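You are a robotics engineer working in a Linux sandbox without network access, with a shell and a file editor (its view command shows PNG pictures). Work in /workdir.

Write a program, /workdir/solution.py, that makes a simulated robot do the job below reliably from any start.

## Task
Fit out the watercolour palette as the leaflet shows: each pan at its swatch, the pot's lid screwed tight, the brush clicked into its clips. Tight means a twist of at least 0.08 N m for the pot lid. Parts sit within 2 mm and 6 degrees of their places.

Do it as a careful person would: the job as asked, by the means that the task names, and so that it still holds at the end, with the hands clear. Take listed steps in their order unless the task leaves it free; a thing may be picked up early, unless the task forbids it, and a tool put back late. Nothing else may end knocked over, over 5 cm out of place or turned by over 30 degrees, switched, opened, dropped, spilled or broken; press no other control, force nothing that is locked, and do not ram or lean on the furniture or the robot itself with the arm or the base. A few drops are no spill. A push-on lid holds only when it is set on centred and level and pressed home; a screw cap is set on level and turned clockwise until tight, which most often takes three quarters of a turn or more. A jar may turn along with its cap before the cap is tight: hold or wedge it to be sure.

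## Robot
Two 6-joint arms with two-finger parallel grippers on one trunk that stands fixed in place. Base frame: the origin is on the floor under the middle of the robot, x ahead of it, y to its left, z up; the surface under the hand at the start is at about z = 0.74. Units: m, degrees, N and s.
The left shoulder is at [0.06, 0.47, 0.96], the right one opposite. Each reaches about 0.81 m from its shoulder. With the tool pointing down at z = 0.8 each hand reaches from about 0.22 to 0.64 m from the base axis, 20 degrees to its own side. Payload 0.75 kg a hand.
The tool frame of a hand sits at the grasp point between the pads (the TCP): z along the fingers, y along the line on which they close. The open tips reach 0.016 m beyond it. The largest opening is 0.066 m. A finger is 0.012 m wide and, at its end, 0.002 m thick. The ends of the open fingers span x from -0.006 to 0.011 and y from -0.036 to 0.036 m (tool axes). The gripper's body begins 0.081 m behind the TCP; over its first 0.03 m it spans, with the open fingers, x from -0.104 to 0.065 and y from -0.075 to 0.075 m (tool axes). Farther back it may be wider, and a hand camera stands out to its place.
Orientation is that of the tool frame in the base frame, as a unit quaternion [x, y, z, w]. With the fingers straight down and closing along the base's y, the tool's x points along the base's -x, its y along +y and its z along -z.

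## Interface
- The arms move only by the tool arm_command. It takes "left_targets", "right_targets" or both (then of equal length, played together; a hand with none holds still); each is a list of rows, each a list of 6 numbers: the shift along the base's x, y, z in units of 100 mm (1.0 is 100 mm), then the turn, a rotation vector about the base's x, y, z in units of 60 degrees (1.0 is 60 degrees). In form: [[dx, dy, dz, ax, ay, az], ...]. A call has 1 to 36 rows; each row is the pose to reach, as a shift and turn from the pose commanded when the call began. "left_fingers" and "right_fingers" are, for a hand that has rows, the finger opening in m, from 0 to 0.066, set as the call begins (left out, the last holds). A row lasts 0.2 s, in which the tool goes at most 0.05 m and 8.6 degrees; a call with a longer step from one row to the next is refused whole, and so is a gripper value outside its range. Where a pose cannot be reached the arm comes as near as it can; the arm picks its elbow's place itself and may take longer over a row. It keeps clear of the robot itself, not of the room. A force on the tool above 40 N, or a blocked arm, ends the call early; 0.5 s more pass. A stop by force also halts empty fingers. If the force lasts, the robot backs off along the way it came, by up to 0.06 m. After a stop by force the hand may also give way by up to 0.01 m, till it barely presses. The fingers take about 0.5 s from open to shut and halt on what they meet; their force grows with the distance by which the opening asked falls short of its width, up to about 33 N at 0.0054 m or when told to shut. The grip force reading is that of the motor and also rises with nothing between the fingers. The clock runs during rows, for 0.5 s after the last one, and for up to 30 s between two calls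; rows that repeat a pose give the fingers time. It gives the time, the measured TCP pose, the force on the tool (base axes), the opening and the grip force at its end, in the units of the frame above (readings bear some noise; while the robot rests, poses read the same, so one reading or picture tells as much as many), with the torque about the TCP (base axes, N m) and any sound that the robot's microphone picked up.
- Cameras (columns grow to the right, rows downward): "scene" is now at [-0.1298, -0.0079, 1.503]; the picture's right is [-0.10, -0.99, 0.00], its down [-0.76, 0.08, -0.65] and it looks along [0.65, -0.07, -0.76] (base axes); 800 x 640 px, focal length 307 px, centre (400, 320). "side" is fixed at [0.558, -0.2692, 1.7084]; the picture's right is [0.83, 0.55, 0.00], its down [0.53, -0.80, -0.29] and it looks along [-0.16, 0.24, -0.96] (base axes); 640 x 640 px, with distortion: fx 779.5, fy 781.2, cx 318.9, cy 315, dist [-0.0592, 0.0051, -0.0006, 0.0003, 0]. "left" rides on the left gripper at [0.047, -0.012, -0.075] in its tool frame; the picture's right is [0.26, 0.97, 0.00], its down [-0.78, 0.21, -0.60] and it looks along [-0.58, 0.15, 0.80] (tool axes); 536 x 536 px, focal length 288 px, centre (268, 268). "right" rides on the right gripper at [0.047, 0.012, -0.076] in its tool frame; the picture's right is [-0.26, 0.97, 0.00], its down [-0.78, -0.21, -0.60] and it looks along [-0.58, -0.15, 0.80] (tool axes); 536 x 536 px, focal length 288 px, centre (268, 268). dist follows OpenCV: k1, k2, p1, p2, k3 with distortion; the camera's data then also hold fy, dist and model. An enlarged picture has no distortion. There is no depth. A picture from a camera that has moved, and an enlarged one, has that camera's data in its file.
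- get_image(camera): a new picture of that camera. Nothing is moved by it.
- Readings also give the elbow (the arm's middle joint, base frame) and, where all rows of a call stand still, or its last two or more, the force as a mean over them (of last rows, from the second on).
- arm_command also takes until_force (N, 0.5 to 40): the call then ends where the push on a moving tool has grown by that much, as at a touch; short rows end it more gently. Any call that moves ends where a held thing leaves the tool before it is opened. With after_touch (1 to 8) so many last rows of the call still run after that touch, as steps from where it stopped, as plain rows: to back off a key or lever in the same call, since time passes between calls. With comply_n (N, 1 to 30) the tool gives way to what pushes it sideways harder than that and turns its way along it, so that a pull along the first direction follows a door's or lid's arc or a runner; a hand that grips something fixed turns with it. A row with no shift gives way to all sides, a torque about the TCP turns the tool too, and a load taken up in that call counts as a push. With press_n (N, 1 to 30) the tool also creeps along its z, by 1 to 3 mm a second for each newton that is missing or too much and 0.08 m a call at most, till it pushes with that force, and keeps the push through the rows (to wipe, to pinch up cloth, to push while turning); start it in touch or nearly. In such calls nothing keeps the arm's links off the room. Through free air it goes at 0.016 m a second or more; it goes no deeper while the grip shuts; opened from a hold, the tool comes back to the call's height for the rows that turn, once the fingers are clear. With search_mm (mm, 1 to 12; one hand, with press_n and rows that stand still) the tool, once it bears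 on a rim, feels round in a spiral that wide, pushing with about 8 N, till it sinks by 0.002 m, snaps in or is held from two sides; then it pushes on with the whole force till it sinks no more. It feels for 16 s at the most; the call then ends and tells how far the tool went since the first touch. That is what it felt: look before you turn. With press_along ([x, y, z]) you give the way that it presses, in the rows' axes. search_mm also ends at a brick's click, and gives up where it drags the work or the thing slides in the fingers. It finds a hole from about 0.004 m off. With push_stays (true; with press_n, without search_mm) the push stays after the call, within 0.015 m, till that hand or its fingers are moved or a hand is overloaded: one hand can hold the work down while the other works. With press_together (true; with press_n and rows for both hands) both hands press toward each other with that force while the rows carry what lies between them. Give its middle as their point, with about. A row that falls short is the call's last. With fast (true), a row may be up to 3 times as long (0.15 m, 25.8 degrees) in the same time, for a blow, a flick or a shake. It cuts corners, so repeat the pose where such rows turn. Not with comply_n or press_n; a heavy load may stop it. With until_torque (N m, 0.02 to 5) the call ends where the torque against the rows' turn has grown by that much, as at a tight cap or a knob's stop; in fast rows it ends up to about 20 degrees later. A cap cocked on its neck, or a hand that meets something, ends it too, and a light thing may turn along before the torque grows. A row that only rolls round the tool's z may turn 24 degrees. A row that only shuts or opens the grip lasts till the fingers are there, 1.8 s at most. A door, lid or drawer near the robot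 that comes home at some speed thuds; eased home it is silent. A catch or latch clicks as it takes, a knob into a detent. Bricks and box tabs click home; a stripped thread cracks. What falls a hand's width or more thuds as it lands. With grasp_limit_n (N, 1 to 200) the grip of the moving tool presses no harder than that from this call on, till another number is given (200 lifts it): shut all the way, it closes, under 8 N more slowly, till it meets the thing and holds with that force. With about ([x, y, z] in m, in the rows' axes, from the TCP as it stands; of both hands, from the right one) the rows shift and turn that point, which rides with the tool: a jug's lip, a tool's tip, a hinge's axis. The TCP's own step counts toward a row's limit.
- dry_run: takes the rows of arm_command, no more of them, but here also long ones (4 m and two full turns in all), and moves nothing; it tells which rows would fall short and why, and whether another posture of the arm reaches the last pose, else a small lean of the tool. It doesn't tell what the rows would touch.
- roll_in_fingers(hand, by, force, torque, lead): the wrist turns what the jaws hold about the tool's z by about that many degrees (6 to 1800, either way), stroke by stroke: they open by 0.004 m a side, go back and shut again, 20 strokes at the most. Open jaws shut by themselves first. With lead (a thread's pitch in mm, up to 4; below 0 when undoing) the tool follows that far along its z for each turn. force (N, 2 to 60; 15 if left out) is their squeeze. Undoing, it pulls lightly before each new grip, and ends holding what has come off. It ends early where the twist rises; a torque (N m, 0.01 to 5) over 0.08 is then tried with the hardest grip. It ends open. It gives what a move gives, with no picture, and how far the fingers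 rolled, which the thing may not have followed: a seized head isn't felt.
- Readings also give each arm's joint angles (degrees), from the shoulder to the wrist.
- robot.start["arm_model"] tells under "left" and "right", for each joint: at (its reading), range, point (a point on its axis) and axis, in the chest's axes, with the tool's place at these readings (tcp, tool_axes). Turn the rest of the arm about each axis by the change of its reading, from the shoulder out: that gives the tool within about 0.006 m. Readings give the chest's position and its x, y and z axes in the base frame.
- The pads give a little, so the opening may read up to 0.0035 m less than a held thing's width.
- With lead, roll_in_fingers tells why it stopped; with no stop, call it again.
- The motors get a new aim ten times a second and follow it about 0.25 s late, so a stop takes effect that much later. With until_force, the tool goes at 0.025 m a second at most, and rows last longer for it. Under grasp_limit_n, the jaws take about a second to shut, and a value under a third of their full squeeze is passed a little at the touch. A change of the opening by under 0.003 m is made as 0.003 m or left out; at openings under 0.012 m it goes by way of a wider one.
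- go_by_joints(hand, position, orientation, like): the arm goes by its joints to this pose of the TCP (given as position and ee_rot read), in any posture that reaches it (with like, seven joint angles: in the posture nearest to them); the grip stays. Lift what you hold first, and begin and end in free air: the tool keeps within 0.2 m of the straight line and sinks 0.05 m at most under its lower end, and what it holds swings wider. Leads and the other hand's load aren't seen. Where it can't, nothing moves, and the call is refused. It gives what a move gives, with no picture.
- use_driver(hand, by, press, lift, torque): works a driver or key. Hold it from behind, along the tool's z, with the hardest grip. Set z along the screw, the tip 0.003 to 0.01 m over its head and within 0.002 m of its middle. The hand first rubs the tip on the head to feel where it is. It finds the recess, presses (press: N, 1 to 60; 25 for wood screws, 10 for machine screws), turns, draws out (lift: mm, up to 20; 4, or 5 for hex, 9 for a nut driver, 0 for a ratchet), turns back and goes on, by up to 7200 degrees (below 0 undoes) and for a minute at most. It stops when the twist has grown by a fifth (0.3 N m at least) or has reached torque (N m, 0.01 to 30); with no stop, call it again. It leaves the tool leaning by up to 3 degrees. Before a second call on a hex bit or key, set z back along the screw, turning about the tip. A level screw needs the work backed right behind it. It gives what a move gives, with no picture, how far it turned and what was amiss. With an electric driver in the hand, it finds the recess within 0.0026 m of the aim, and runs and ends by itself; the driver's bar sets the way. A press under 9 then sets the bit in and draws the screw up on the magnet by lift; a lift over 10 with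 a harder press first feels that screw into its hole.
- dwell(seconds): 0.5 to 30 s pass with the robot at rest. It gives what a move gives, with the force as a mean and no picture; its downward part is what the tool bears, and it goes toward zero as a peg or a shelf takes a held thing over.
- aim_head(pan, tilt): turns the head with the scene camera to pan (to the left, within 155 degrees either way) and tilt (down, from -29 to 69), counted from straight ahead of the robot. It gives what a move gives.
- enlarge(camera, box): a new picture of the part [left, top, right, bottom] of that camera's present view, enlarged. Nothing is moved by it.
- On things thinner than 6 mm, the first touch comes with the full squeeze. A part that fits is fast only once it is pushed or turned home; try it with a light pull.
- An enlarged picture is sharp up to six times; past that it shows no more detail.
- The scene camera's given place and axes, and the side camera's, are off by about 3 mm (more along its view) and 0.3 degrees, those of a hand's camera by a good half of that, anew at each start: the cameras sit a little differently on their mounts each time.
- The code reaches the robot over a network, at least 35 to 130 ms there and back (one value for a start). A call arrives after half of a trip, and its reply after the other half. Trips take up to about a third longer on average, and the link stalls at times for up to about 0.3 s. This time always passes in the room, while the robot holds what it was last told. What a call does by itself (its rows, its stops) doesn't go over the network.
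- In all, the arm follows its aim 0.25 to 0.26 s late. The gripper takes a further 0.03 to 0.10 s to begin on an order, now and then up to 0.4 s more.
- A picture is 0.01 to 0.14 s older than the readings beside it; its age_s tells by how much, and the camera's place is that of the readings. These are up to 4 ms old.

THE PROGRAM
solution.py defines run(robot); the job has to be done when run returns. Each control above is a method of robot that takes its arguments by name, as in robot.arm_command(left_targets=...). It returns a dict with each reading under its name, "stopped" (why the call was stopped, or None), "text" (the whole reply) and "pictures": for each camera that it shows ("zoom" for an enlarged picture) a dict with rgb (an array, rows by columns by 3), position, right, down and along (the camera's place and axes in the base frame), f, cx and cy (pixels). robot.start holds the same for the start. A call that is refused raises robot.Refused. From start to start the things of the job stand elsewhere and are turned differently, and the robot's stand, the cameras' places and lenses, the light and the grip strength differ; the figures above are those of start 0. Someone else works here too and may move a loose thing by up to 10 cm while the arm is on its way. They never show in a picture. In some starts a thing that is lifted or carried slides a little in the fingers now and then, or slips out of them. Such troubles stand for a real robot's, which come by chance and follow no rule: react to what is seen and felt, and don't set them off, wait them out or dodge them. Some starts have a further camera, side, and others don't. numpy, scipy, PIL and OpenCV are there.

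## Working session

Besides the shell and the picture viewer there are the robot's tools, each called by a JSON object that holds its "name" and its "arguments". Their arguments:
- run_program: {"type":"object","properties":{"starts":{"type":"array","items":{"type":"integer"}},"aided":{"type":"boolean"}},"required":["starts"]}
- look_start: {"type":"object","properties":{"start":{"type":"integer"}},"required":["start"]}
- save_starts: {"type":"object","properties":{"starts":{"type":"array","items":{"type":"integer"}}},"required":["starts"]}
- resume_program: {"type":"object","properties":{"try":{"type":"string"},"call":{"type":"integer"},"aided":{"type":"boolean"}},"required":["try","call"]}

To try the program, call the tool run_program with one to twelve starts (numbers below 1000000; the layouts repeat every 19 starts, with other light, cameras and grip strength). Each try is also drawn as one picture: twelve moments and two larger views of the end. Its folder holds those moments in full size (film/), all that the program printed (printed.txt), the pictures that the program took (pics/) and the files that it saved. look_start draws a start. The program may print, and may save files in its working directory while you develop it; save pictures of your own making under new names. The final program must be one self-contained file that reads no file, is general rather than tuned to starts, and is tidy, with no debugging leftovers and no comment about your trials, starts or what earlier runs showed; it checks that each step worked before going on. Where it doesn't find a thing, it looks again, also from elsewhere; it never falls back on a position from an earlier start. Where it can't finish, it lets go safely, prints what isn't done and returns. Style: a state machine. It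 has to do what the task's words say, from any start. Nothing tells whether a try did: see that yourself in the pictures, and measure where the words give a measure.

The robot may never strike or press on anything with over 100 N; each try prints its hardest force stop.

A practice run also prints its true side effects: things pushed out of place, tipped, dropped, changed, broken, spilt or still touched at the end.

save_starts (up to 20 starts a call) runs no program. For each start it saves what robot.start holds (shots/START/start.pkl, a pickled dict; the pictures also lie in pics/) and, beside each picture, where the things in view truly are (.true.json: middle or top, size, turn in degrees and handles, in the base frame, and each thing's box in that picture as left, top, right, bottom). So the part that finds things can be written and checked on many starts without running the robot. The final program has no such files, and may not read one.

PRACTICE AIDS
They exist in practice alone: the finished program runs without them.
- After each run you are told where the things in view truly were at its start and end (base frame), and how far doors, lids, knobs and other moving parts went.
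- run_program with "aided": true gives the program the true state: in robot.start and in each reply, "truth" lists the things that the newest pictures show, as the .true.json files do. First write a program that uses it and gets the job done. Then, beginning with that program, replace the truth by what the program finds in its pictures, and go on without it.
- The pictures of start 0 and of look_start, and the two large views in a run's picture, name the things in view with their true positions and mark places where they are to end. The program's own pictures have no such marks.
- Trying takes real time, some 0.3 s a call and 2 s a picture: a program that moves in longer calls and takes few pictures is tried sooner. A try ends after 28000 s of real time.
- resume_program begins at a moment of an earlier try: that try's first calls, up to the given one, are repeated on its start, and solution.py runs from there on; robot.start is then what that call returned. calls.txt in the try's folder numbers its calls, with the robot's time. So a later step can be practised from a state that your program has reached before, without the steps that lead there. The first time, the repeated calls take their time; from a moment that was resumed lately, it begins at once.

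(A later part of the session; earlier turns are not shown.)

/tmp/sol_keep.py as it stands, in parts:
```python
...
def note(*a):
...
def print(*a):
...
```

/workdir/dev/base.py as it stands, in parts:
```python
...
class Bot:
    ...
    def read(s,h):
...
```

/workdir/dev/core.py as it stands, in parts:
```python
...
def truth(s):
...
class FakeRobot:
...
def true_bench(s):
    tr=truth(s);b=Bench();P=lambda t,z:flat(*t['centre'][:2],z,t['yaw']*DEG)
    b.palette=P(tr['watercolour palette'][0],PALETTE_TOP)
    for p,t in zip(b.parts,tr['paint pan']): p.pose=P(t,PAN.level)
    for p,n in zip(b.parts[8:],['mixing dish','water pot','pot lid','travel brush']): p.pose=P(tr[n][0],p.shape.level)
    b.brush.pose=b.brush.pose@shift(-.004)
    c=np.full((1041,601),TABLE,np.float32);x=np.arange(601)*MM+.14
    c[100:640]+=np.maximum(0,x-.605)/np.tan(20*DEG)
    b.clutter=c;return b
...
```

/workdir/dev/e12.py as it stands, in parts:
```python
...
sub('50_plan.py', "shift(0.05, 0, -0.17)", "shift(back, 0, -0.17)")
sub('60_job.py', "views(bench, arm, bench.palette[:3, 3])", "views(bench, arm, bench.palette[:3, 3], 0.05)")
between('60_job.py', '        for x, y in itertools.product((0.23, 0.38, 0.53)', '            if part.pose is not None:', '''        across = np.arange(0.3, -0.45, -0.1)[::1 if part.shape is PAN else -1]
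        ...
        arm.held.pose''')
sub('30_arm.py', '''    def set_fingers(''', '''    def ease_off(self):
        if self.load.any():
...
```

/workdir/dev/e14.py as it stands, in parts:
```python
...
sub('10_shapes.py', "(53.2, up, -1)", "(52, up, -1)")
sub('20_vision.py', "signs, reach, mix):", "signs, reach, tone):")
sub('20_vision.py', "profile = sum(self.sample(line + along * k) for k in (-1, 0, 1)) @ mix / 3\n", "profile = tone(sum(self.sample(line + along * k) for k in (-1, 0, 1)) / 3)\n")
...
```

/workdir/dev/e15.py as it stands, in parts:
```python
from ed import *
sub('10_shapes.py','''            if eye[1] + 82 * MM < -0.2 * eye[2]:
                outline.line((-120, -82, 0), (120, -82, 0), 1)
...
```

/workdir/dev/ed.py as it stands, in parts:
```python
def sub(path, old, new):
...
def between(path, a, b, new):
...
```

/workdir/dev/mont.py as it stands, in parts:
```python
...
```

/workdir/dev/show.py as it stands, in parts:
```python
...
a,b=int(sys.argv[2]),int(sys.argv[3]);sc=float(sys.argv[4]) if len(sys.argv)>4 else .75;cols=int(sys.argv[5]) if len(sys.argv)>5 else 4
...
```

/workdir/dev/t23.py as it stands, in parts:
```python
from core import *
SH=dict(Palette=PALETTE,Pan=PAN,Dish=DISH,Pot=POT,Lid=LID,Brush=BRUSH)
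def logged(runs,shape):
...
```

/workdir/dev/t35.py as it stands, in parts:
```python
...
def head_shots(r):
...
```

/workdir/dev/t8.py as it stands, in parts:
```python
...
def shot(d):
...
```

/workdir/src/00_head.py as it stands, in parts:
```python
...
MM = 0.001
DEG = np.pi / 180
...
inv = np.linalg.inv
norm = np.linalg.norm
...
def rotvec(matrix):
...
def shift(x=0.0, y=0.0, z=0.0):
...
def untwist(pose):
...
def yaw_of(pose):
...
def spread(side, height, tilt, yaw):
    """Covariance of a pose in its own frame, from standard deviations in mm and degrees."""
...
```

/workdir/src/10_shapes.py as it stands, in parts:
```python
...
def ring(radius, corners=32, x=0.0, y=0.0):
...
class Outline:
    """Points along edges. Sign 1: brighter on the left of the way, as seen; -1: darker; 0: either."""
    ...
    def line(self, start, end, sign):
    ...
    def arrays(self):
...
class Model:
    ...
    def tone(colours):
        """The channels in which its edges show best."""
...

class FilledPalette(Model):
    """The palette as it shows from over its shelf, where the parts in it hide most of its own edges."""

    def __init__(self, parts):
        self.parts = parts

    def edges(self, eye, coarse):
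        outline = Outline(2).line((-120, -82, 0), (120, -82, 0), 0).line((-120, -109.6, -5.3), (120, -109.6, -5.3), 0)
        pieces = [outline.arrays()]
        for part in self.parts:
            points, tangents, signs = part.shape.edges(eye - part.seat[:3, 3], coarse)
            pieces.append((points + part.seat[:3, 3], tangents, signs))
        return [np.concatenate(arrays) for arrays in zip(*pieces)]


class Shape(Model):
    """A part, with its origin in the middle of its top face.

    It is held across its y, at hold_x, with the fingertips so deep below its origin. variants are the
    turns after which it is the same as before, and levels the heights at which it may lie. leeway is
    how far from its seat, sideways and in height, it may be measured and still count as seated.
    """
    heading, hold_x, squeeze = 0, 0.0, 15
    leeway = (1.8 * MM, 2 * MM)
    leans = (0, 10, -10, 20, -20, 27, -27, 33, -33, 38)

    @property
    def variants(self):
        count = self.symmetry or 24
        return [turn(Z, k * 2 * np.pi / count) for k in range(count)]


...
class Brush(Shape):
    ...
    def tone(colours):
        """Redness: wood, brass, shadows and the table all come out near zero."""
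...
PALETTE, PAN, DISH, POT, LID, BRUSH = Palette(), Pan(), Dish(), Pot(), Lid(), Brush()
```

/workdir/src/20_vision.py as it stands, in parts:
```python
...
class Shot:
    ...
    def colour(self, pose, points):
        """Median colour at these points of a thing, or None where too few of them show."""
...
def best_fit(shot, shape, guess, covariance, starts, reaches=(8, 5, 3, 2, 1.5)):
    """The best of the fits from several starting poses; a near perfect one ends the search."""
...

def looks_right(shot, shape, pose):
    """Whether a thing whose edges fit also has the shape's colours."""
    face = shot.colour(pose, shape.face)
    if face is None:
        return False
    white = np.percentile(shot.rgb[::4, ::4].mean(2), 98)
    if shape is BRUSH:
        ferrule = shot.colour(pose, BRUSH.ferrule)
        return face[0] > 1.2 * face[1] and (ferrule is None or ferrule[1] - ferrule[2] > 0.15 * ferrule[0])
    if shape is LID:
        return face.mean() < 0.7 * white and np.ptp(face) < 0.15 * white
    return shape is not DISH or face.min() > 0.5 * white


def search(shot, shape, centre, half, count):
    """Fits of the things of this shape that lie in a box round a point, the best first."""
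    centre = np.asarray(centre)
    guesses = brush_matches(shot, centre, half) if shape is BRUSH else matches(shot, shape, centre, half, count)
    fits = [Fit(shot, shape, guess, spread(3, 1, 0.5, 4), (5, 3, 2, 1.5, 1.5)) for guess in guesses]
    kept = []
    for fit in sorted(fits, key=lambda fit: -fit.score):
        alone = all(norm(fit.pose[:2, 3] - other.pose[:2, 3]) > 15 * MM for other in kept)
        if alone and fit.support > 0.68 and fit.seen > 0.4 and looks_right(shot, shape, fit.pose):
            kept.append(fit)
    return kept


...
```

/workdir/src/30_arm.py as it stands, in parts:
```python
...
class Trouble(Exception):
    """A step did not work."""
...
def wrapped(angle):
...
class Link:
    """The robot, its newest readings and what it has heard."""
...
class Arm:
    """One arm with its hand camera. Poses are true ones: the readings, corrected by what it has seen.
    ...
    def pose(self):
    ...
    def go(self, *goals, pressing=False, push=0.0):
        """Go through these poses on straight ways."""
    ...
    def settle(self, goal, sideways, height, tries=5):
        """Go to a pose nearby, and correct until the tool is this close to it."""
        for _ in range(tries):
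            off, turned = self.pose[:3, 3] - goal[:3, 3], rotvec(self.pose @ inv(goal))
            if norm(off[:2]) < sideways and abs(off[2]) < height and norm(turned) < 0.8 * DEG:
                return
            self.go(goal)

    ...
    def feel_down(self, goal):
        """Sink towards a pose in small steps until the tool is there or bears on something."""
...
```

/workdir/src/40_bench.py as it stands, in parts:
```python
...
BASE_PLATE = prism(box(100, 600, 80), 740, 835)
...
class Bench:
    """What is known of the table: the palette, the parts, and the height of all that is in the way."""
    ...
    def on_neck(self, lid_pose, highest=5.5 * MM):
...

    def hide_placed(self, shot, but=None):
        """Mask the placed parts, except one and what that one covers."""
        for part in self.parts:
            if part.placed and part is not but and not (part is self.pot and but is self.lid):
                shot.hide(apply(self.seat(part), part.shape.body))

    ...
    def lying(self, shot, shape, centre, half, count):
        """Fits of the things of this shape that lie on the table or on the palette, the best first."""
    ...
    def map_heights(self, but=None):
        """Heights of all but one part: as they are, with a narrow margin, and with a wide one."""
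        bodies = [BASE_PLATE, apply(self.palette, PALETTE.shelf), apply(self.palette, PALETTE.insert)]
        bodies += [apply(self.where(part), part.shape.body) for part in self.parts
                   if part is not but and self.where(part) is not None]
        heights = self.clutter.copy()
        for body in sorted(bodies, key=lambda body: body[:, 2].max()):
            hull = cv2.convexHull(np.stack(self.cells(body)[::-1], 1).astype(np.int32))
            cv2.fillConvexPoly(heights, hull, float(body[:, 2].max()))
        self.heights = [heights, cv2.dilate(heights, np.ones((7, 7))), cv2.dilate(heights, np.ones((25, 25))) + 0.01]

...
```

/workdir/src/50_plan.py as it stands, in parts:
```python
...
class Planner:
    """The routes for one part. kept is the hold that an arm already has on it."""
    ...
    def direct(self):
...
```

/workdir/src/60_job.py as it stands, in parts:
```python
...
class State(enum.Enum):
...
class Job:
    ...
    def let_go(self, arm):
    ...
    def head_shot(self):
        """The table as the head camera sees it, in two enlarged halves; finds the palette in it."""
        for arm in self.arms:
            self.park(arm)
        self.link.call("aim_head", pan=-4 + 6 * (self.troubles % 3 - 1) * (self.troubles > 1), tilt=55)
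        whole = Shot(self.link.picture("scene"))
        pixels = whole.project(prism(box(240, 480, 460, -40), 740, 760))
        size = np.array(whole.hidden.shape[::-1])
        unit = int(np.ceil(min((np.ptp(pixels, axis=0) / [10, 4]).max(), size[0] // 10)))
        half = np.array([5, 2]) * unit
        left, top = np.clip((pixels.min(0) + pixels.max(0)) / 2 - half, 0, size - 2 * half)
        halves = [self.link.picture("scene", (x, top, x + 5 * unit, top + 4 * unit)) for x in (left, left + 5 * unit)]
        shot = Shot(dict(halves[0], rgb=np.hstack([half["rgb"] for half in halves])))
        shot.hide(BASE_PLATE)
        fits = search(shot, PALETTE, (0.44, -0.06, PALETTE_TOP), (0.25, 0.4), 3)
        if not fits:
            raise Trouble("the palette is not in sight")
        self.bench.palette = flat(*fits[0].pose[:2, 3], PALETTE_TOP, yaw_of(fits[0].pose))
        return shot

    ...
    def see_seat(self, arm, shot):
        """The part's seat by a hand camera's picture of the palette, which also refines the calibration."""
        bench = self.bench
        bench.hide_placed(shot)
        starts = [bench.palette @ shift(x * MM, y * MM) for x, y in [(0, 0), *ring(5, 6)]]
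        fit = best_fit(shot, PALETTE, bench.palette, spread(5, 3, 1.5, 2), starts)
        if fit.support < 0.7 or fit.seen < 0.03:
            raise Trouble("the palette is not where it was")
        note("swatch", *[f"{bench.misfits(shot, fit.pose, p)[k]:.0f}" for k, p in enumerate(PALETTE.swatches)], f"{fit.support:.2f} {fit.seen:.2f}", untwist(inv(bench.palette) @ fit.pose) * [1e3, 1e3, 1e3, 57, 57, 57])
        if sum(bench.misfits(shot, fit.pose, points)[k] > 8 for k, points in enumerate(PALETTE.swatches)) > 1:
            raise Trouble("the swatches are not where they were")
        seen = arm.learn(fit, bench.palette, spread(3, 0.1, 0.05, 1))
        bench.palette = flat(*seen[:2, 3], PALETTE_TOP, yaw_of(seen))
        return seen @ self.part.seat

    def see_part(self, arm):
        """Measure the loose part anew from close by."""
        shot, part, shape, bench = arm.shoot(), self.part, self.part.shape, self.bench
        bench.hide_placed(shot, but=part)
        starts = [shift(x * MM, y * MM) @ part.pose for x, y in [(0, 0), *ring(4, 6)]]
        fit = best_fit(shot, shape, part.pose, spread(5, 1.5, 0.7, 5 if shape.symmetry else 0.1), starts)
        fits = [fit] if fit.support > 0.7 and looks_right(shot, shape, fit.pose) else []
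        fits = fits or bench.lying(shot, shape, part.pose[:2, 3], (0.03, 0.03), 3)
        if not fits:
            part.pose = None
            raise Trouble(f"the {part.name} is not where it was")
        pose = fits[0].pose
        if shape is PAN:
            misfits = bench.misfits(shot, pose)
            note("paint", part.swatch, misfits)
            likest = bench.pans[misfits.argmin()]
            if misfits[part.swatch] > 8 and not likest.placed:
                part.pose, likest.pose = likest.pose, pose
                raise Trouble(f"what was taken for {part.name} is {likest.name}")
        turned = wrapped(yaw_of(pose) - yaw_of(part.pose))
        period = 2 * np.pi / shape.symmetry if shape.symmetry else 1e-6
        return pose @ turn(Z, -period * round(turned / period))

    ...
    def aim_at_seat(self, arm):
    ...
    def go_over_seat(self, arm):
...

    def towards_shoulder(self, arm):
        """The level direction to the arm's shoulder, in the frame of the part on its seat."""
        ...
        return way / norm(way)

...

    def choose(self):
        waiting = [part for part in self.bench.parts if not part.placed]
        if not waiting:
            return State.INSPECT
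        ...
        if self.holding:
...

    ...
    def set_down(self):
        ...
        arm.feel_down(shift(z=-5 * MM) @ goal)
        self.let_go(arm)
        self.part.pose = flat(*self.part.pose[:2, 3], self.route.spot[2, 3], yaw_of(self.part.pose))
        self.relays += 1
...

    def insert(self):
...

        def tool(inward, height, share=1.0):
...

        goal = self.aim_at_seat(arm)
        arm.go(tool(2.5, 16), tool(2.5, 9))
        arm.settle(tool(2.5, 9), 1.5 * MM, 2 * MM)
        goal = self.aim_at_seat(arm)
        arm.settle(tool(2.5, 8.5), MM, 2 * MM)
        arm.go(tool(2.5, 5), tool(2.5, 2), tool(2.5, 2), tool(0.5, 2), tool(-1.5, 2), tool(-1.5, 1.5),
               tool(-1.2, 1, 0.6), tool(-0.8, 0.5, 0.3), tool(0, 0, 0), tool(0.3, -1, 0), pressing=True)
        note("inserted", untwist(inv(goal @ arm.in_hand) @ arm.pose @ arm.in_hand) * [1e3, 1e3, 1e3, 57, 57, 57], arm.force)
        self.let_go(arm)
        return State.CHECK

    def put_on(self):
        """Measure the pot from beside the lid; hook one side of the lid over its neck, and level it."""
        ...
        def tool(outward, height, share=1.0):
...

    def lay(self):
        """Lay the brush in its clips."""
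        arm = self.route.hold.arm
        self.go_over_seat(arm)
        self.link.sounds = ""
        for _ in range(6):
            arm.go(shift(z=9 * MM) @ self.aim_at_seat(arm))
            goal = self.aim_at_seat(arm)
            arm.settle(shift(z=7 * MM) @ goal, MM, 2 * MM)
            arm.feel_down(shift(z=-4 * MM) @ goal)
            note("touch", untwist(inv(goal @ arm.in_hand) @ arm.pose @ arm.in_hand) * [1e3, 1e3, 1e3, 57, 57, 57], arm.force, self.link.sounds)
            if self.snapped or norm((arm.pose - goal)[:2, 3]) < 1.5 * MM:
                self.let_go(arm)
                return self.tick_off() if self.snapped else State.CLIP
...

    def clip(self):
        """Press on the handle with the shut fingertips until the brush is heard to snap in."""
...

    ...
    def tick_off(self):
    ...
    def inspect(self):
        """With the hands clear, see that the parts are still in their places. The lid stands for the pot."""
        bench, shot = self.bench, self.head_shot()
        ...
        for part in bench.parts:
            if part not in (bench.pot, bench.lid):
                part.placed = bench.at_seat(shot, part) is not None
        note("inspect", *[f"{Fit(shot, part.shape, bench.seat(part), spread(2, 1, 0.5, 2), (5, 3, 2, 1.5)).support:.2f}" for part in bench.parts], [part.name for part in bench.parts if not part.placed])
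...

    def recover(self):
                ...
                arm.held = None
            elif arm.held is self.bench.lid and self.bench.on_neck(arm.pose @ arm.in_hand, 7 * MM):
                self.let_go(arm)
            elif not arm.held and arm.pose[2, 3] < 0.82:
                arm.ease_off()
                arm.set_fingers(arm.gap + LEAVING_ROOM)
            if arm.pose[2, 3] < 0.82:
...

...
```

```bash
cd /workdir/dev && cat > e16.py <<'E'
from ed import *
between('10_shapes.py','class FilledPalette','class Shape(Model)','''class FilledPalette(Model):
    """The palette as it shows from over its shelf, where the pans hide most of its own edges."""

    def __init__(self, seats):
        self.seats = [seat[:3, 3] for seat in seats]

    def edges(self, eye, coarse):
        outline = Outline(2).line((-120, -82, 0), (120, -82, 0), 0).line((-120, -109.6, -5.3), (120, -109.6, -5.3), 0)
        pieces = [outline.arrays()]
        for seat in self.seats:
            points, tangents, signs = PAN.edges(eye - seat, coarse)
            pieces.append((points + seat, tangents, signs))
        return [np.concatenate(arrays) for arrays in zip(*pieces)]


''')
between('20_vision.py','def looks_right','def search(','''def brush_looks_right(shot, pose, face):
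    """The handle is red and ends at the butt; the brass ferrule tells which way round it lies."""
    ends = [shot.colour(pose, points) for points in (BRUSH.ferrule, BRUSH.past_butt)]
    ferrule, past_butt = (0.17 if end is None else (end[1] - end[2]) / (end[0] + 1) for end in ends)
    red = [colour is not None and BRUSH.tone(colour)[0] > 0.3 * colour[0] for colour in (face, *ends)]
    return red == [True, False, False] and ferrule > past_butt + 0.05


def looks_right(shot, shape, pose):
    """Whether a thing whose edges fit also has the shape's colours."""
    face = shot.colour(pose, shape.face)
    if face is None:
        return False
    if shape is BRUSH:
        return brush_looks_right(shot, pose, face)
    white = np.percentile(shot.rgb[::4, ::4].mean(2), 98)
    if shape is LID:
        return face.mean() < 0.7 * white and np.ptp(face) < 0.15 * white
    return shape is not DISH or face.min() > 0.5 * white


''')
sub('30_arm.py','''        """Go to a pose nearby, and correct until the tool is this close to it."""
        for _ in range(tries):
            off, turned = self.pose[:3, 3] - goal[:3, 3], rotvec(self.pose @ inv(goal))
            if norm(off[:2]) < sideways and abs(off[2]) < height and norm(turned) < 0.8 * DEG:
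                return
''','''        """Go to a pose nearby, and correct until the tool is this close to it or bears on something."""
        for _ in range(tries):
            off, turned = self.pose[:3, 3] - goal[:3, 3], rotvec(self.pose @ inv(goal))
            close = norm(off[:2]) < sideways and abs(off[2]) < height and norm(turned) < 0.8 * DEG
            if close or off[2] > 0 and self.force > 14:
                return
''')
sub('40_bench.py','bodies = [BASE_PLATE, apply','bodies = [BASE_PLATE + 12 * MM * Z, apply')
sub('40_bench.py','''    def hide_placed(self, shot, but=None):
        """Mask the placed parts, except one and what that one covers."""
        for part in self.parts:
            if part.placed and part is not but and not (part is self.pot and but is self.lid):
''','''    def hide_placed(self, shot, but=()):
        """Mask the placed parts, except these and what they cover."""
        for part in self.parts:
            if part.placed and part not in but and not (part is self.pot and self.lid in but):
''')
s=open('/workdir/src/60_job.py').read().replace('hide_placed(shot, but=part)','hide_placed(shot, but=[part])');open('/workdir/src/60_job.py','w').write(s)
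sub('60_job.py','''        bench = self.bench
        bench.hide_placed(shot)
        starts = [bench.palette @ shift(x * MM, y * MM) for x, y in [(0, 0), *ring(5, 6)]]
        fit = best_fit(shot, PALETTE, bench.palette, spread(5, 3, 1.5, 2), starts)
        if fit.support < 0.7 or fit.seen < 0.03:
            raise Trouble("the palette is not where it was")
''','''        bench = self.bench
        pans = bench.pans if self.part is bench.brush else []
        bench.hide_placed(shot, but=pans)
        model = FilledPalette([pan.seat for pan in pans]) if pans else PALETTE
        starts = [bench.palette @ shift(x * MM, y * MM) for x, y in [(0, 0), *ring(5, 6)]]
        fit = best_fit(shot, model, bench.palette, spread(5, 3, 1.5, 2), starts)
        if fit.support < (0.65 if pans else 0.7) or fit.seen < 0.03:
            raise Trouble("the palette is not where it was")
        bench.hide_placed(shot)
''')
sub('60_job.py','''        fits = fits or bench.lying(shot, shape, part.pose[:2, 3], (0.03, 0.03), 3)
''','''        if shape is BRUSH:
            fits += bench.lying(shot, shape, part.pose[:2, 3], (0.11, 0.11), 3) if fit.support < 0.93 or not fits else []
        fits = fits or bench.lying(shot, shape, part.pose[:2, 3], (0.03, 0.03), 3)
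''')
between('60_job.py','''        if shape is BRUSH:
            fits += bench''','''        if not fits:
            part.pose = None''','''        if not fits or shape is BRUSH and fit.support < 0.93:
            fits += bench.lying(shot, shape, part.pose[:2, 3], (0.11, 0.11) if shape is BRUSH else (0.03, 0.03), 3)
''')
sub('60_job.py','        pose = fits[0].pose\n','        pose = max(fits, key=lambda fit: fit.score).pose\n')
sub('60_job.py','misfits[part.swatch] > 8 and not likest','misfits[part.swatch] > 18 and not likest')
between('60_job.py','''        goal = self.aim_at_seat(arm)
        arm.go(tool(2.5, 16)''','''        self.let_go(arm)
        return State.CHECK''','''        goal = self.aim_at_seat(arm)
        for pull in (-1.5, -2.3, -3):
            arm.go(tool(2.5, 16), tool(2.5, 9))
            arm.settle(tool(2.5, 9), 1.5 * MM, 2 * MM)
            goal = self.aim_at_seat(arm)
            arm.settle(tool(2.5, 8.5), MM, 2 * MM)
            arm.go(tool(2.5, 5), tool(2.5, 2), tool(2.5, 2), tool(0.5, 2), tool(pull, 2), tool(pull, 1.5),
                   tool(0.8 * pull, 1, 0.6), tool(0.5 * pull, 0.5, 0.3), tool(0, 0, 0), tool(0.3, -1, 0), pressing=True)
            note("inserted", untwist(inv(goal @ arm.in_hand) @ arm.pose @ arm.in_hand) * [1e3, 1e3, 1e3, 57, 57, 57], arm.force, f"pull {pull}")
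            if (arm.pose - goal)[2, 3] < 3.3 * MM:
                break
''')
between('60_job.py','    def lay(self):','    def clip(self):','''    def lay(self):
        """Lay the brush in its clips. Once it has snapped in, it is not lifted again."""
        arm = self.route.hold.arm
        if not self.snapped:
            self.go_over_seat(arm)
        for _ in range(6):
            if self.snapped or self.lower_brush(arm):
                self.let_go(arm)
                return self.tick_off() if self.snapped else State.CLIP
            arm.go(shift(z=9 * MM) @ arm.pose)
        raise Trouble("the brush does not come to lie in its clips")

''')
sub('60_job.py','''    def towards_shoulder(self''','''    def lower_brush(self, arm):
        """Lower the held brush until it touches; tells whether that was at its seat."""
        arm.go(shift(z=9 * MM) @ self.aim_at_seat(arm))
        goal = self.aim_at_seat(arm)
        arm.settle(shift(z=7 * MM) @ goal, MM, 2 * MM)
        arm.feel_down(shift(z=-4 * MM) @ goal)
        note("touch", untwist(inv(goal @ arm.in_hand) @ arm.pose @ arm.in_hand) * [1e3, 1e3, 1e3, 57, 57, 57], arm.force, self.link.sounds)
        return self.snapped or norm((arm.pose - goal)[:2, 3]) < 1.5 * MM

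    def towards_shoulder(self''')
sub('60_job.py','''    def choose(self):
''','''    def choose(self):
        self.bench.brush.placed = self.snapped
''')
sub('60_job.py','''still in their places. The lid stands for the pot."""''','''still in their places. The lid stands for the pot."""''')
sub('60_job.py','            if part not in (bench.pot, bench.lid):\n','            if part not in (bench.pot, bench.lid, bench.brush):\n')
sub('60_job.py','''            elif arm.held is self.bench.lid and self.bench.on_neck(arm.pose @ arm.in_hand, 7 * MM):
                self.let_go(arm)
''','''            elif arm.held is self.bench.lid and self.bench.on_neck(arm.pose @ arm.in_hand, 7 * MM):
                self.let_go(arm)
            elif arm.held is self.bench.brush and self.snapped:
                self.let_go(arm)
''')
E
python3 e16.py && cd .. && ./build.sh && sed -i 's/SH=dict(Palette=PALETTE,/SH=dict(FilledPalette=FilledPalette([p.seat for p in Bench().pans]),Palette=PALETTE,/' dev/show.py dev/t23.py && sed -i 's/PAN.level)/PAN.levels[0])/; s/p.shape.level)/p.shape.levels[0])/' dev/core.py && cd dev && cat > t46.py <<'E'
from t35 import *
# head-shot finding of the brush, and plan costs with the higher plate
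for r in sorted(glob.glob('/workdir/runs/029*')+glob.glob('/workdir/runs/025*')+glob.glob('/workdir/runs/028*')):
    n,one=head_shots(r);sh=one(0);s=int(r.split('start')[1]);t=truth(s)['travel brush'][0]
    fs=sorted([f for lv in BRUSH.levels for f in search(sh,BRUSH,(*Bench.MIDDLE,lv),(.26,.48),4)],key=lambda f:-f.score)
    print(os.path.basename(r),t['centre'][0],[f"{f.support:.2f}/{f.seen:.2f} z{f.pose[2,3]*1e3:.0f} {wrapped(yaw_of(f.pose)-t['yaw']*DEG)/DEG:.0f}d {norm(f.pose[:2,3]-t['centre'][:2])*1e3:.0f}mm" for f in fs])
for s in range(19):
    link=Link(FakeRobot(s));fm=Arm.find_mount;Arm.find_mount=lambda*a:None;arms=[Arm(link,h) for h in('left','right')];b=true_bench(s);o=[]
    for p in b.parts:
        pl=Planner(b,arms,p,None);rs=pl.direct();r=min(rs,key=lambda r:r.cost);o.append(f"{r.cost:.1f}");p.placed=True
    print(s,*o,'brush roll',round(np.degrees(np.arcsin(r.taken[2,1]))),round(np.degrees(np.arcsin(r.seated[2,1]))))
E
python3 t46.py
```

```text
025_start19 0.239 ['0.97/1.00 z753 -0d 6mm', '0.88/1.00 z745 -0d 6mm']
025_start20 0.299 ['1.00/1.00 z745 -0d 5mm', '0.98/1.00 z752 0d 6mm']
025_start27 0.246 ['0.93/0.91 z753 0d 2mm', '0.89/0.94 z744 0d 7mm']
025_start30 0.233 ['1.00/1.00 z752 0d 7mm', '1.00/1.00 z745 -0d 3mm']
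028_start20 0.299 ['1.00/1.00 z745 -0d 5mm', '0.98/1.00 z752 0d 6mm']
028_start3 0.244 ['1.00/1.00 z752 -0d 5mm', '1.00/1.00 z745 -1d 3mm']
028_start4 0.223 ['1.00/0.74 z752 0d 4mm', '1.00/0.74 z744 0d 8mm']
028_start7 0.263 ['1.00/1.00 z752 -0d 2mm', '1.00/1.00 z745 -1d 4mm']
029_start22 0.244 ['1.00/1.00 z752 -0d 5mm', '0.98/1.00 z745 -1d 6mm']
029_start23 0.223 ['1.00/0.61 z752 1d 7mm', '0.95/0.61 z744 1d 5mm']
029_start26 0.263 ['0.98/1.00 z752 -0d 7mm', '0.97/1.00 z745 -1d 10mm']
029_start29 0.278 ['0.98/1.00 z752 1d 8mm', '0.97/1.00 z746 -0d 10mm']
029_start31 0.231 ['1.00/1.00 z752 -0d 5mm', '1.00/1.00 z746 -1d 8mm']
029_start32 0.26 ['1.00/0.80 z752 0d 2mm', '1.00/0.80 z744 0d 4mm']
029_start33 0.256 ['0.97/1.00 z754 -1d 8mm', '0.88/1.00 z744 -1d 3mm']
029_start34 0.247 ['0.97/1.00 z754 0d 4mm', '0.85/1.00 z744 0d 7mm']
029_start35 0.237 ['0.98/0.77 z744 -0d 2mm', '0.96/0.77 z752 -0d 5mm']
029_start36 0.229 []
029_start37 0.315 ['1.00/1.00 z752 0d 4mm', '1.00/1.00 z745 -0d 9mm']
029_start49 0.233 ['1.00/1.00 z752 1d 5mm', '1.00/1.00 z745 0d 3mm']
0 0.2 0.1 0.3 0.6 1.1 2.2 inf inf 0.0 0.0 0.1 0.7 brush roll -10 0
1 161.7 177.3 0.4 0.7 2.4 2.4 inf inf 0.1 0.0 0.0 0.0 brush roll 0 0
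2 0.5 0.9 1.6 2.9 inf inf inf inf 1.3 0.0 0.0 0.7 brush roll -10 0
3 0.4 3.3 1.2 1.6 inf inf inf inf 0.0 0.0 0.0 0.7 brush roll -10 0
4 1.6 0.1 inf 1.8 0.4 inf inf inf 0.0 0.0 0.1 1.3 brush roll -20 0
5 0.6 1.2 2.1 inf inf inf inf inf 0.4 0.0 0.5 0.7 brush roll -10 0
6 160.3 110.1 0.1 0.6 1.6 3.5 inf inf 0.0 0.0 0.0 0.7 brush roll -10 0
7 0.8 0.0 0.1 0.4 0.6 1.3 2.3 inf 0.5 0.2 0.0 0.7 brush roll -10 0
8 208.4 0.8 0.1 2.2 2.2 inf 1.9 3.0 0.0 0.1 2.7 0.9 brush roll -10 0
9 0.8 1.2 0.2 0.6 1.0 inf 4.5 inf 0.0 0.0 0.0 0.7 brush roll -10 0
10 112.3 0.5 1.3 1.9 6.3 inf inf inf 0.0 0.0 0.0 0.1 brush roll 0 0
11 161.7 0.1 0.0 0.0 inf 1.2 1.5 inf 0.0 0.0 0.9 0.7 brush roll -10 0
12 1.6 4.0 0.0 0.1 0.4 0.8 1.7 3.2 0.0 0.0 0.1 0.7 brush roll -10 0
13 1.6 0.8 1.6 2.6 inf inf inf inf 0.0 0.0 0.1 0.7 brush roll -10 0
14 160.0 0.1 0.5 0.9 1.7 3.0 inf inf 0.0 0.0 0.0 0.7 brush roll -10 0
15 0.2 0.1 0.7 2.2 inf inf inf inf 0.0 0.0 0.1 0.7 brush roll -10 0
16 2.8 inf inf inf 2.7 3.2 2.0 inf 1.7 0.0 0.0 3.1 brush roll -20 -20
17 0.2 64.9 1.6 0.5 0.9 1.7 4.1 inf 0.0 0.0 0.0 0.7 brush roll -10 0
18 0.8 2.2 1.3 1.4 inf inf inf inf 0.0 0.0 0.0 0.1 brush roll 0 0
```

```bash
cd /workdir/dev && cat > t47.py <<'E'
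from core import *
import core
for s in range(19):
    link=Link(FakeRobot(s));Arm.find_mount=lambda*a:None;arms=[Arm(link,h) for h in('left','right')];b=true_bench(s);o=[]
    for p in b.parts[:3]+b.parts[8:]:
        pl=Planner(b,arms,p,None);h=min(pl.takes,key=lambda h:h.cost+pl.takes[h][0]);c=h.cost+pl.takes[h][0]
        if c>1.5:o.append(f"{p.name} {p.pose[:2,3].round(3)} {yaw_of(p.pose)/DEG:.0f}: {c:.1f} {h.arm.hand[0]} lean {np.degrees(np.arcsin(h.grip[2,0])):.0f} x{h.crosswise}")
    print(s,*o,sep=' | ')
E
python3 t47.py
```

```text
0
1
2
3
4
5
6
7
8
9
10
11
12 | pan 1 [0.21 0.07] 145: 1.6 r lean 38 x0
13 | pan 1 [0.21 0.03] 31: 1.6 l lean 38 x0
14
15
16
17
18
```

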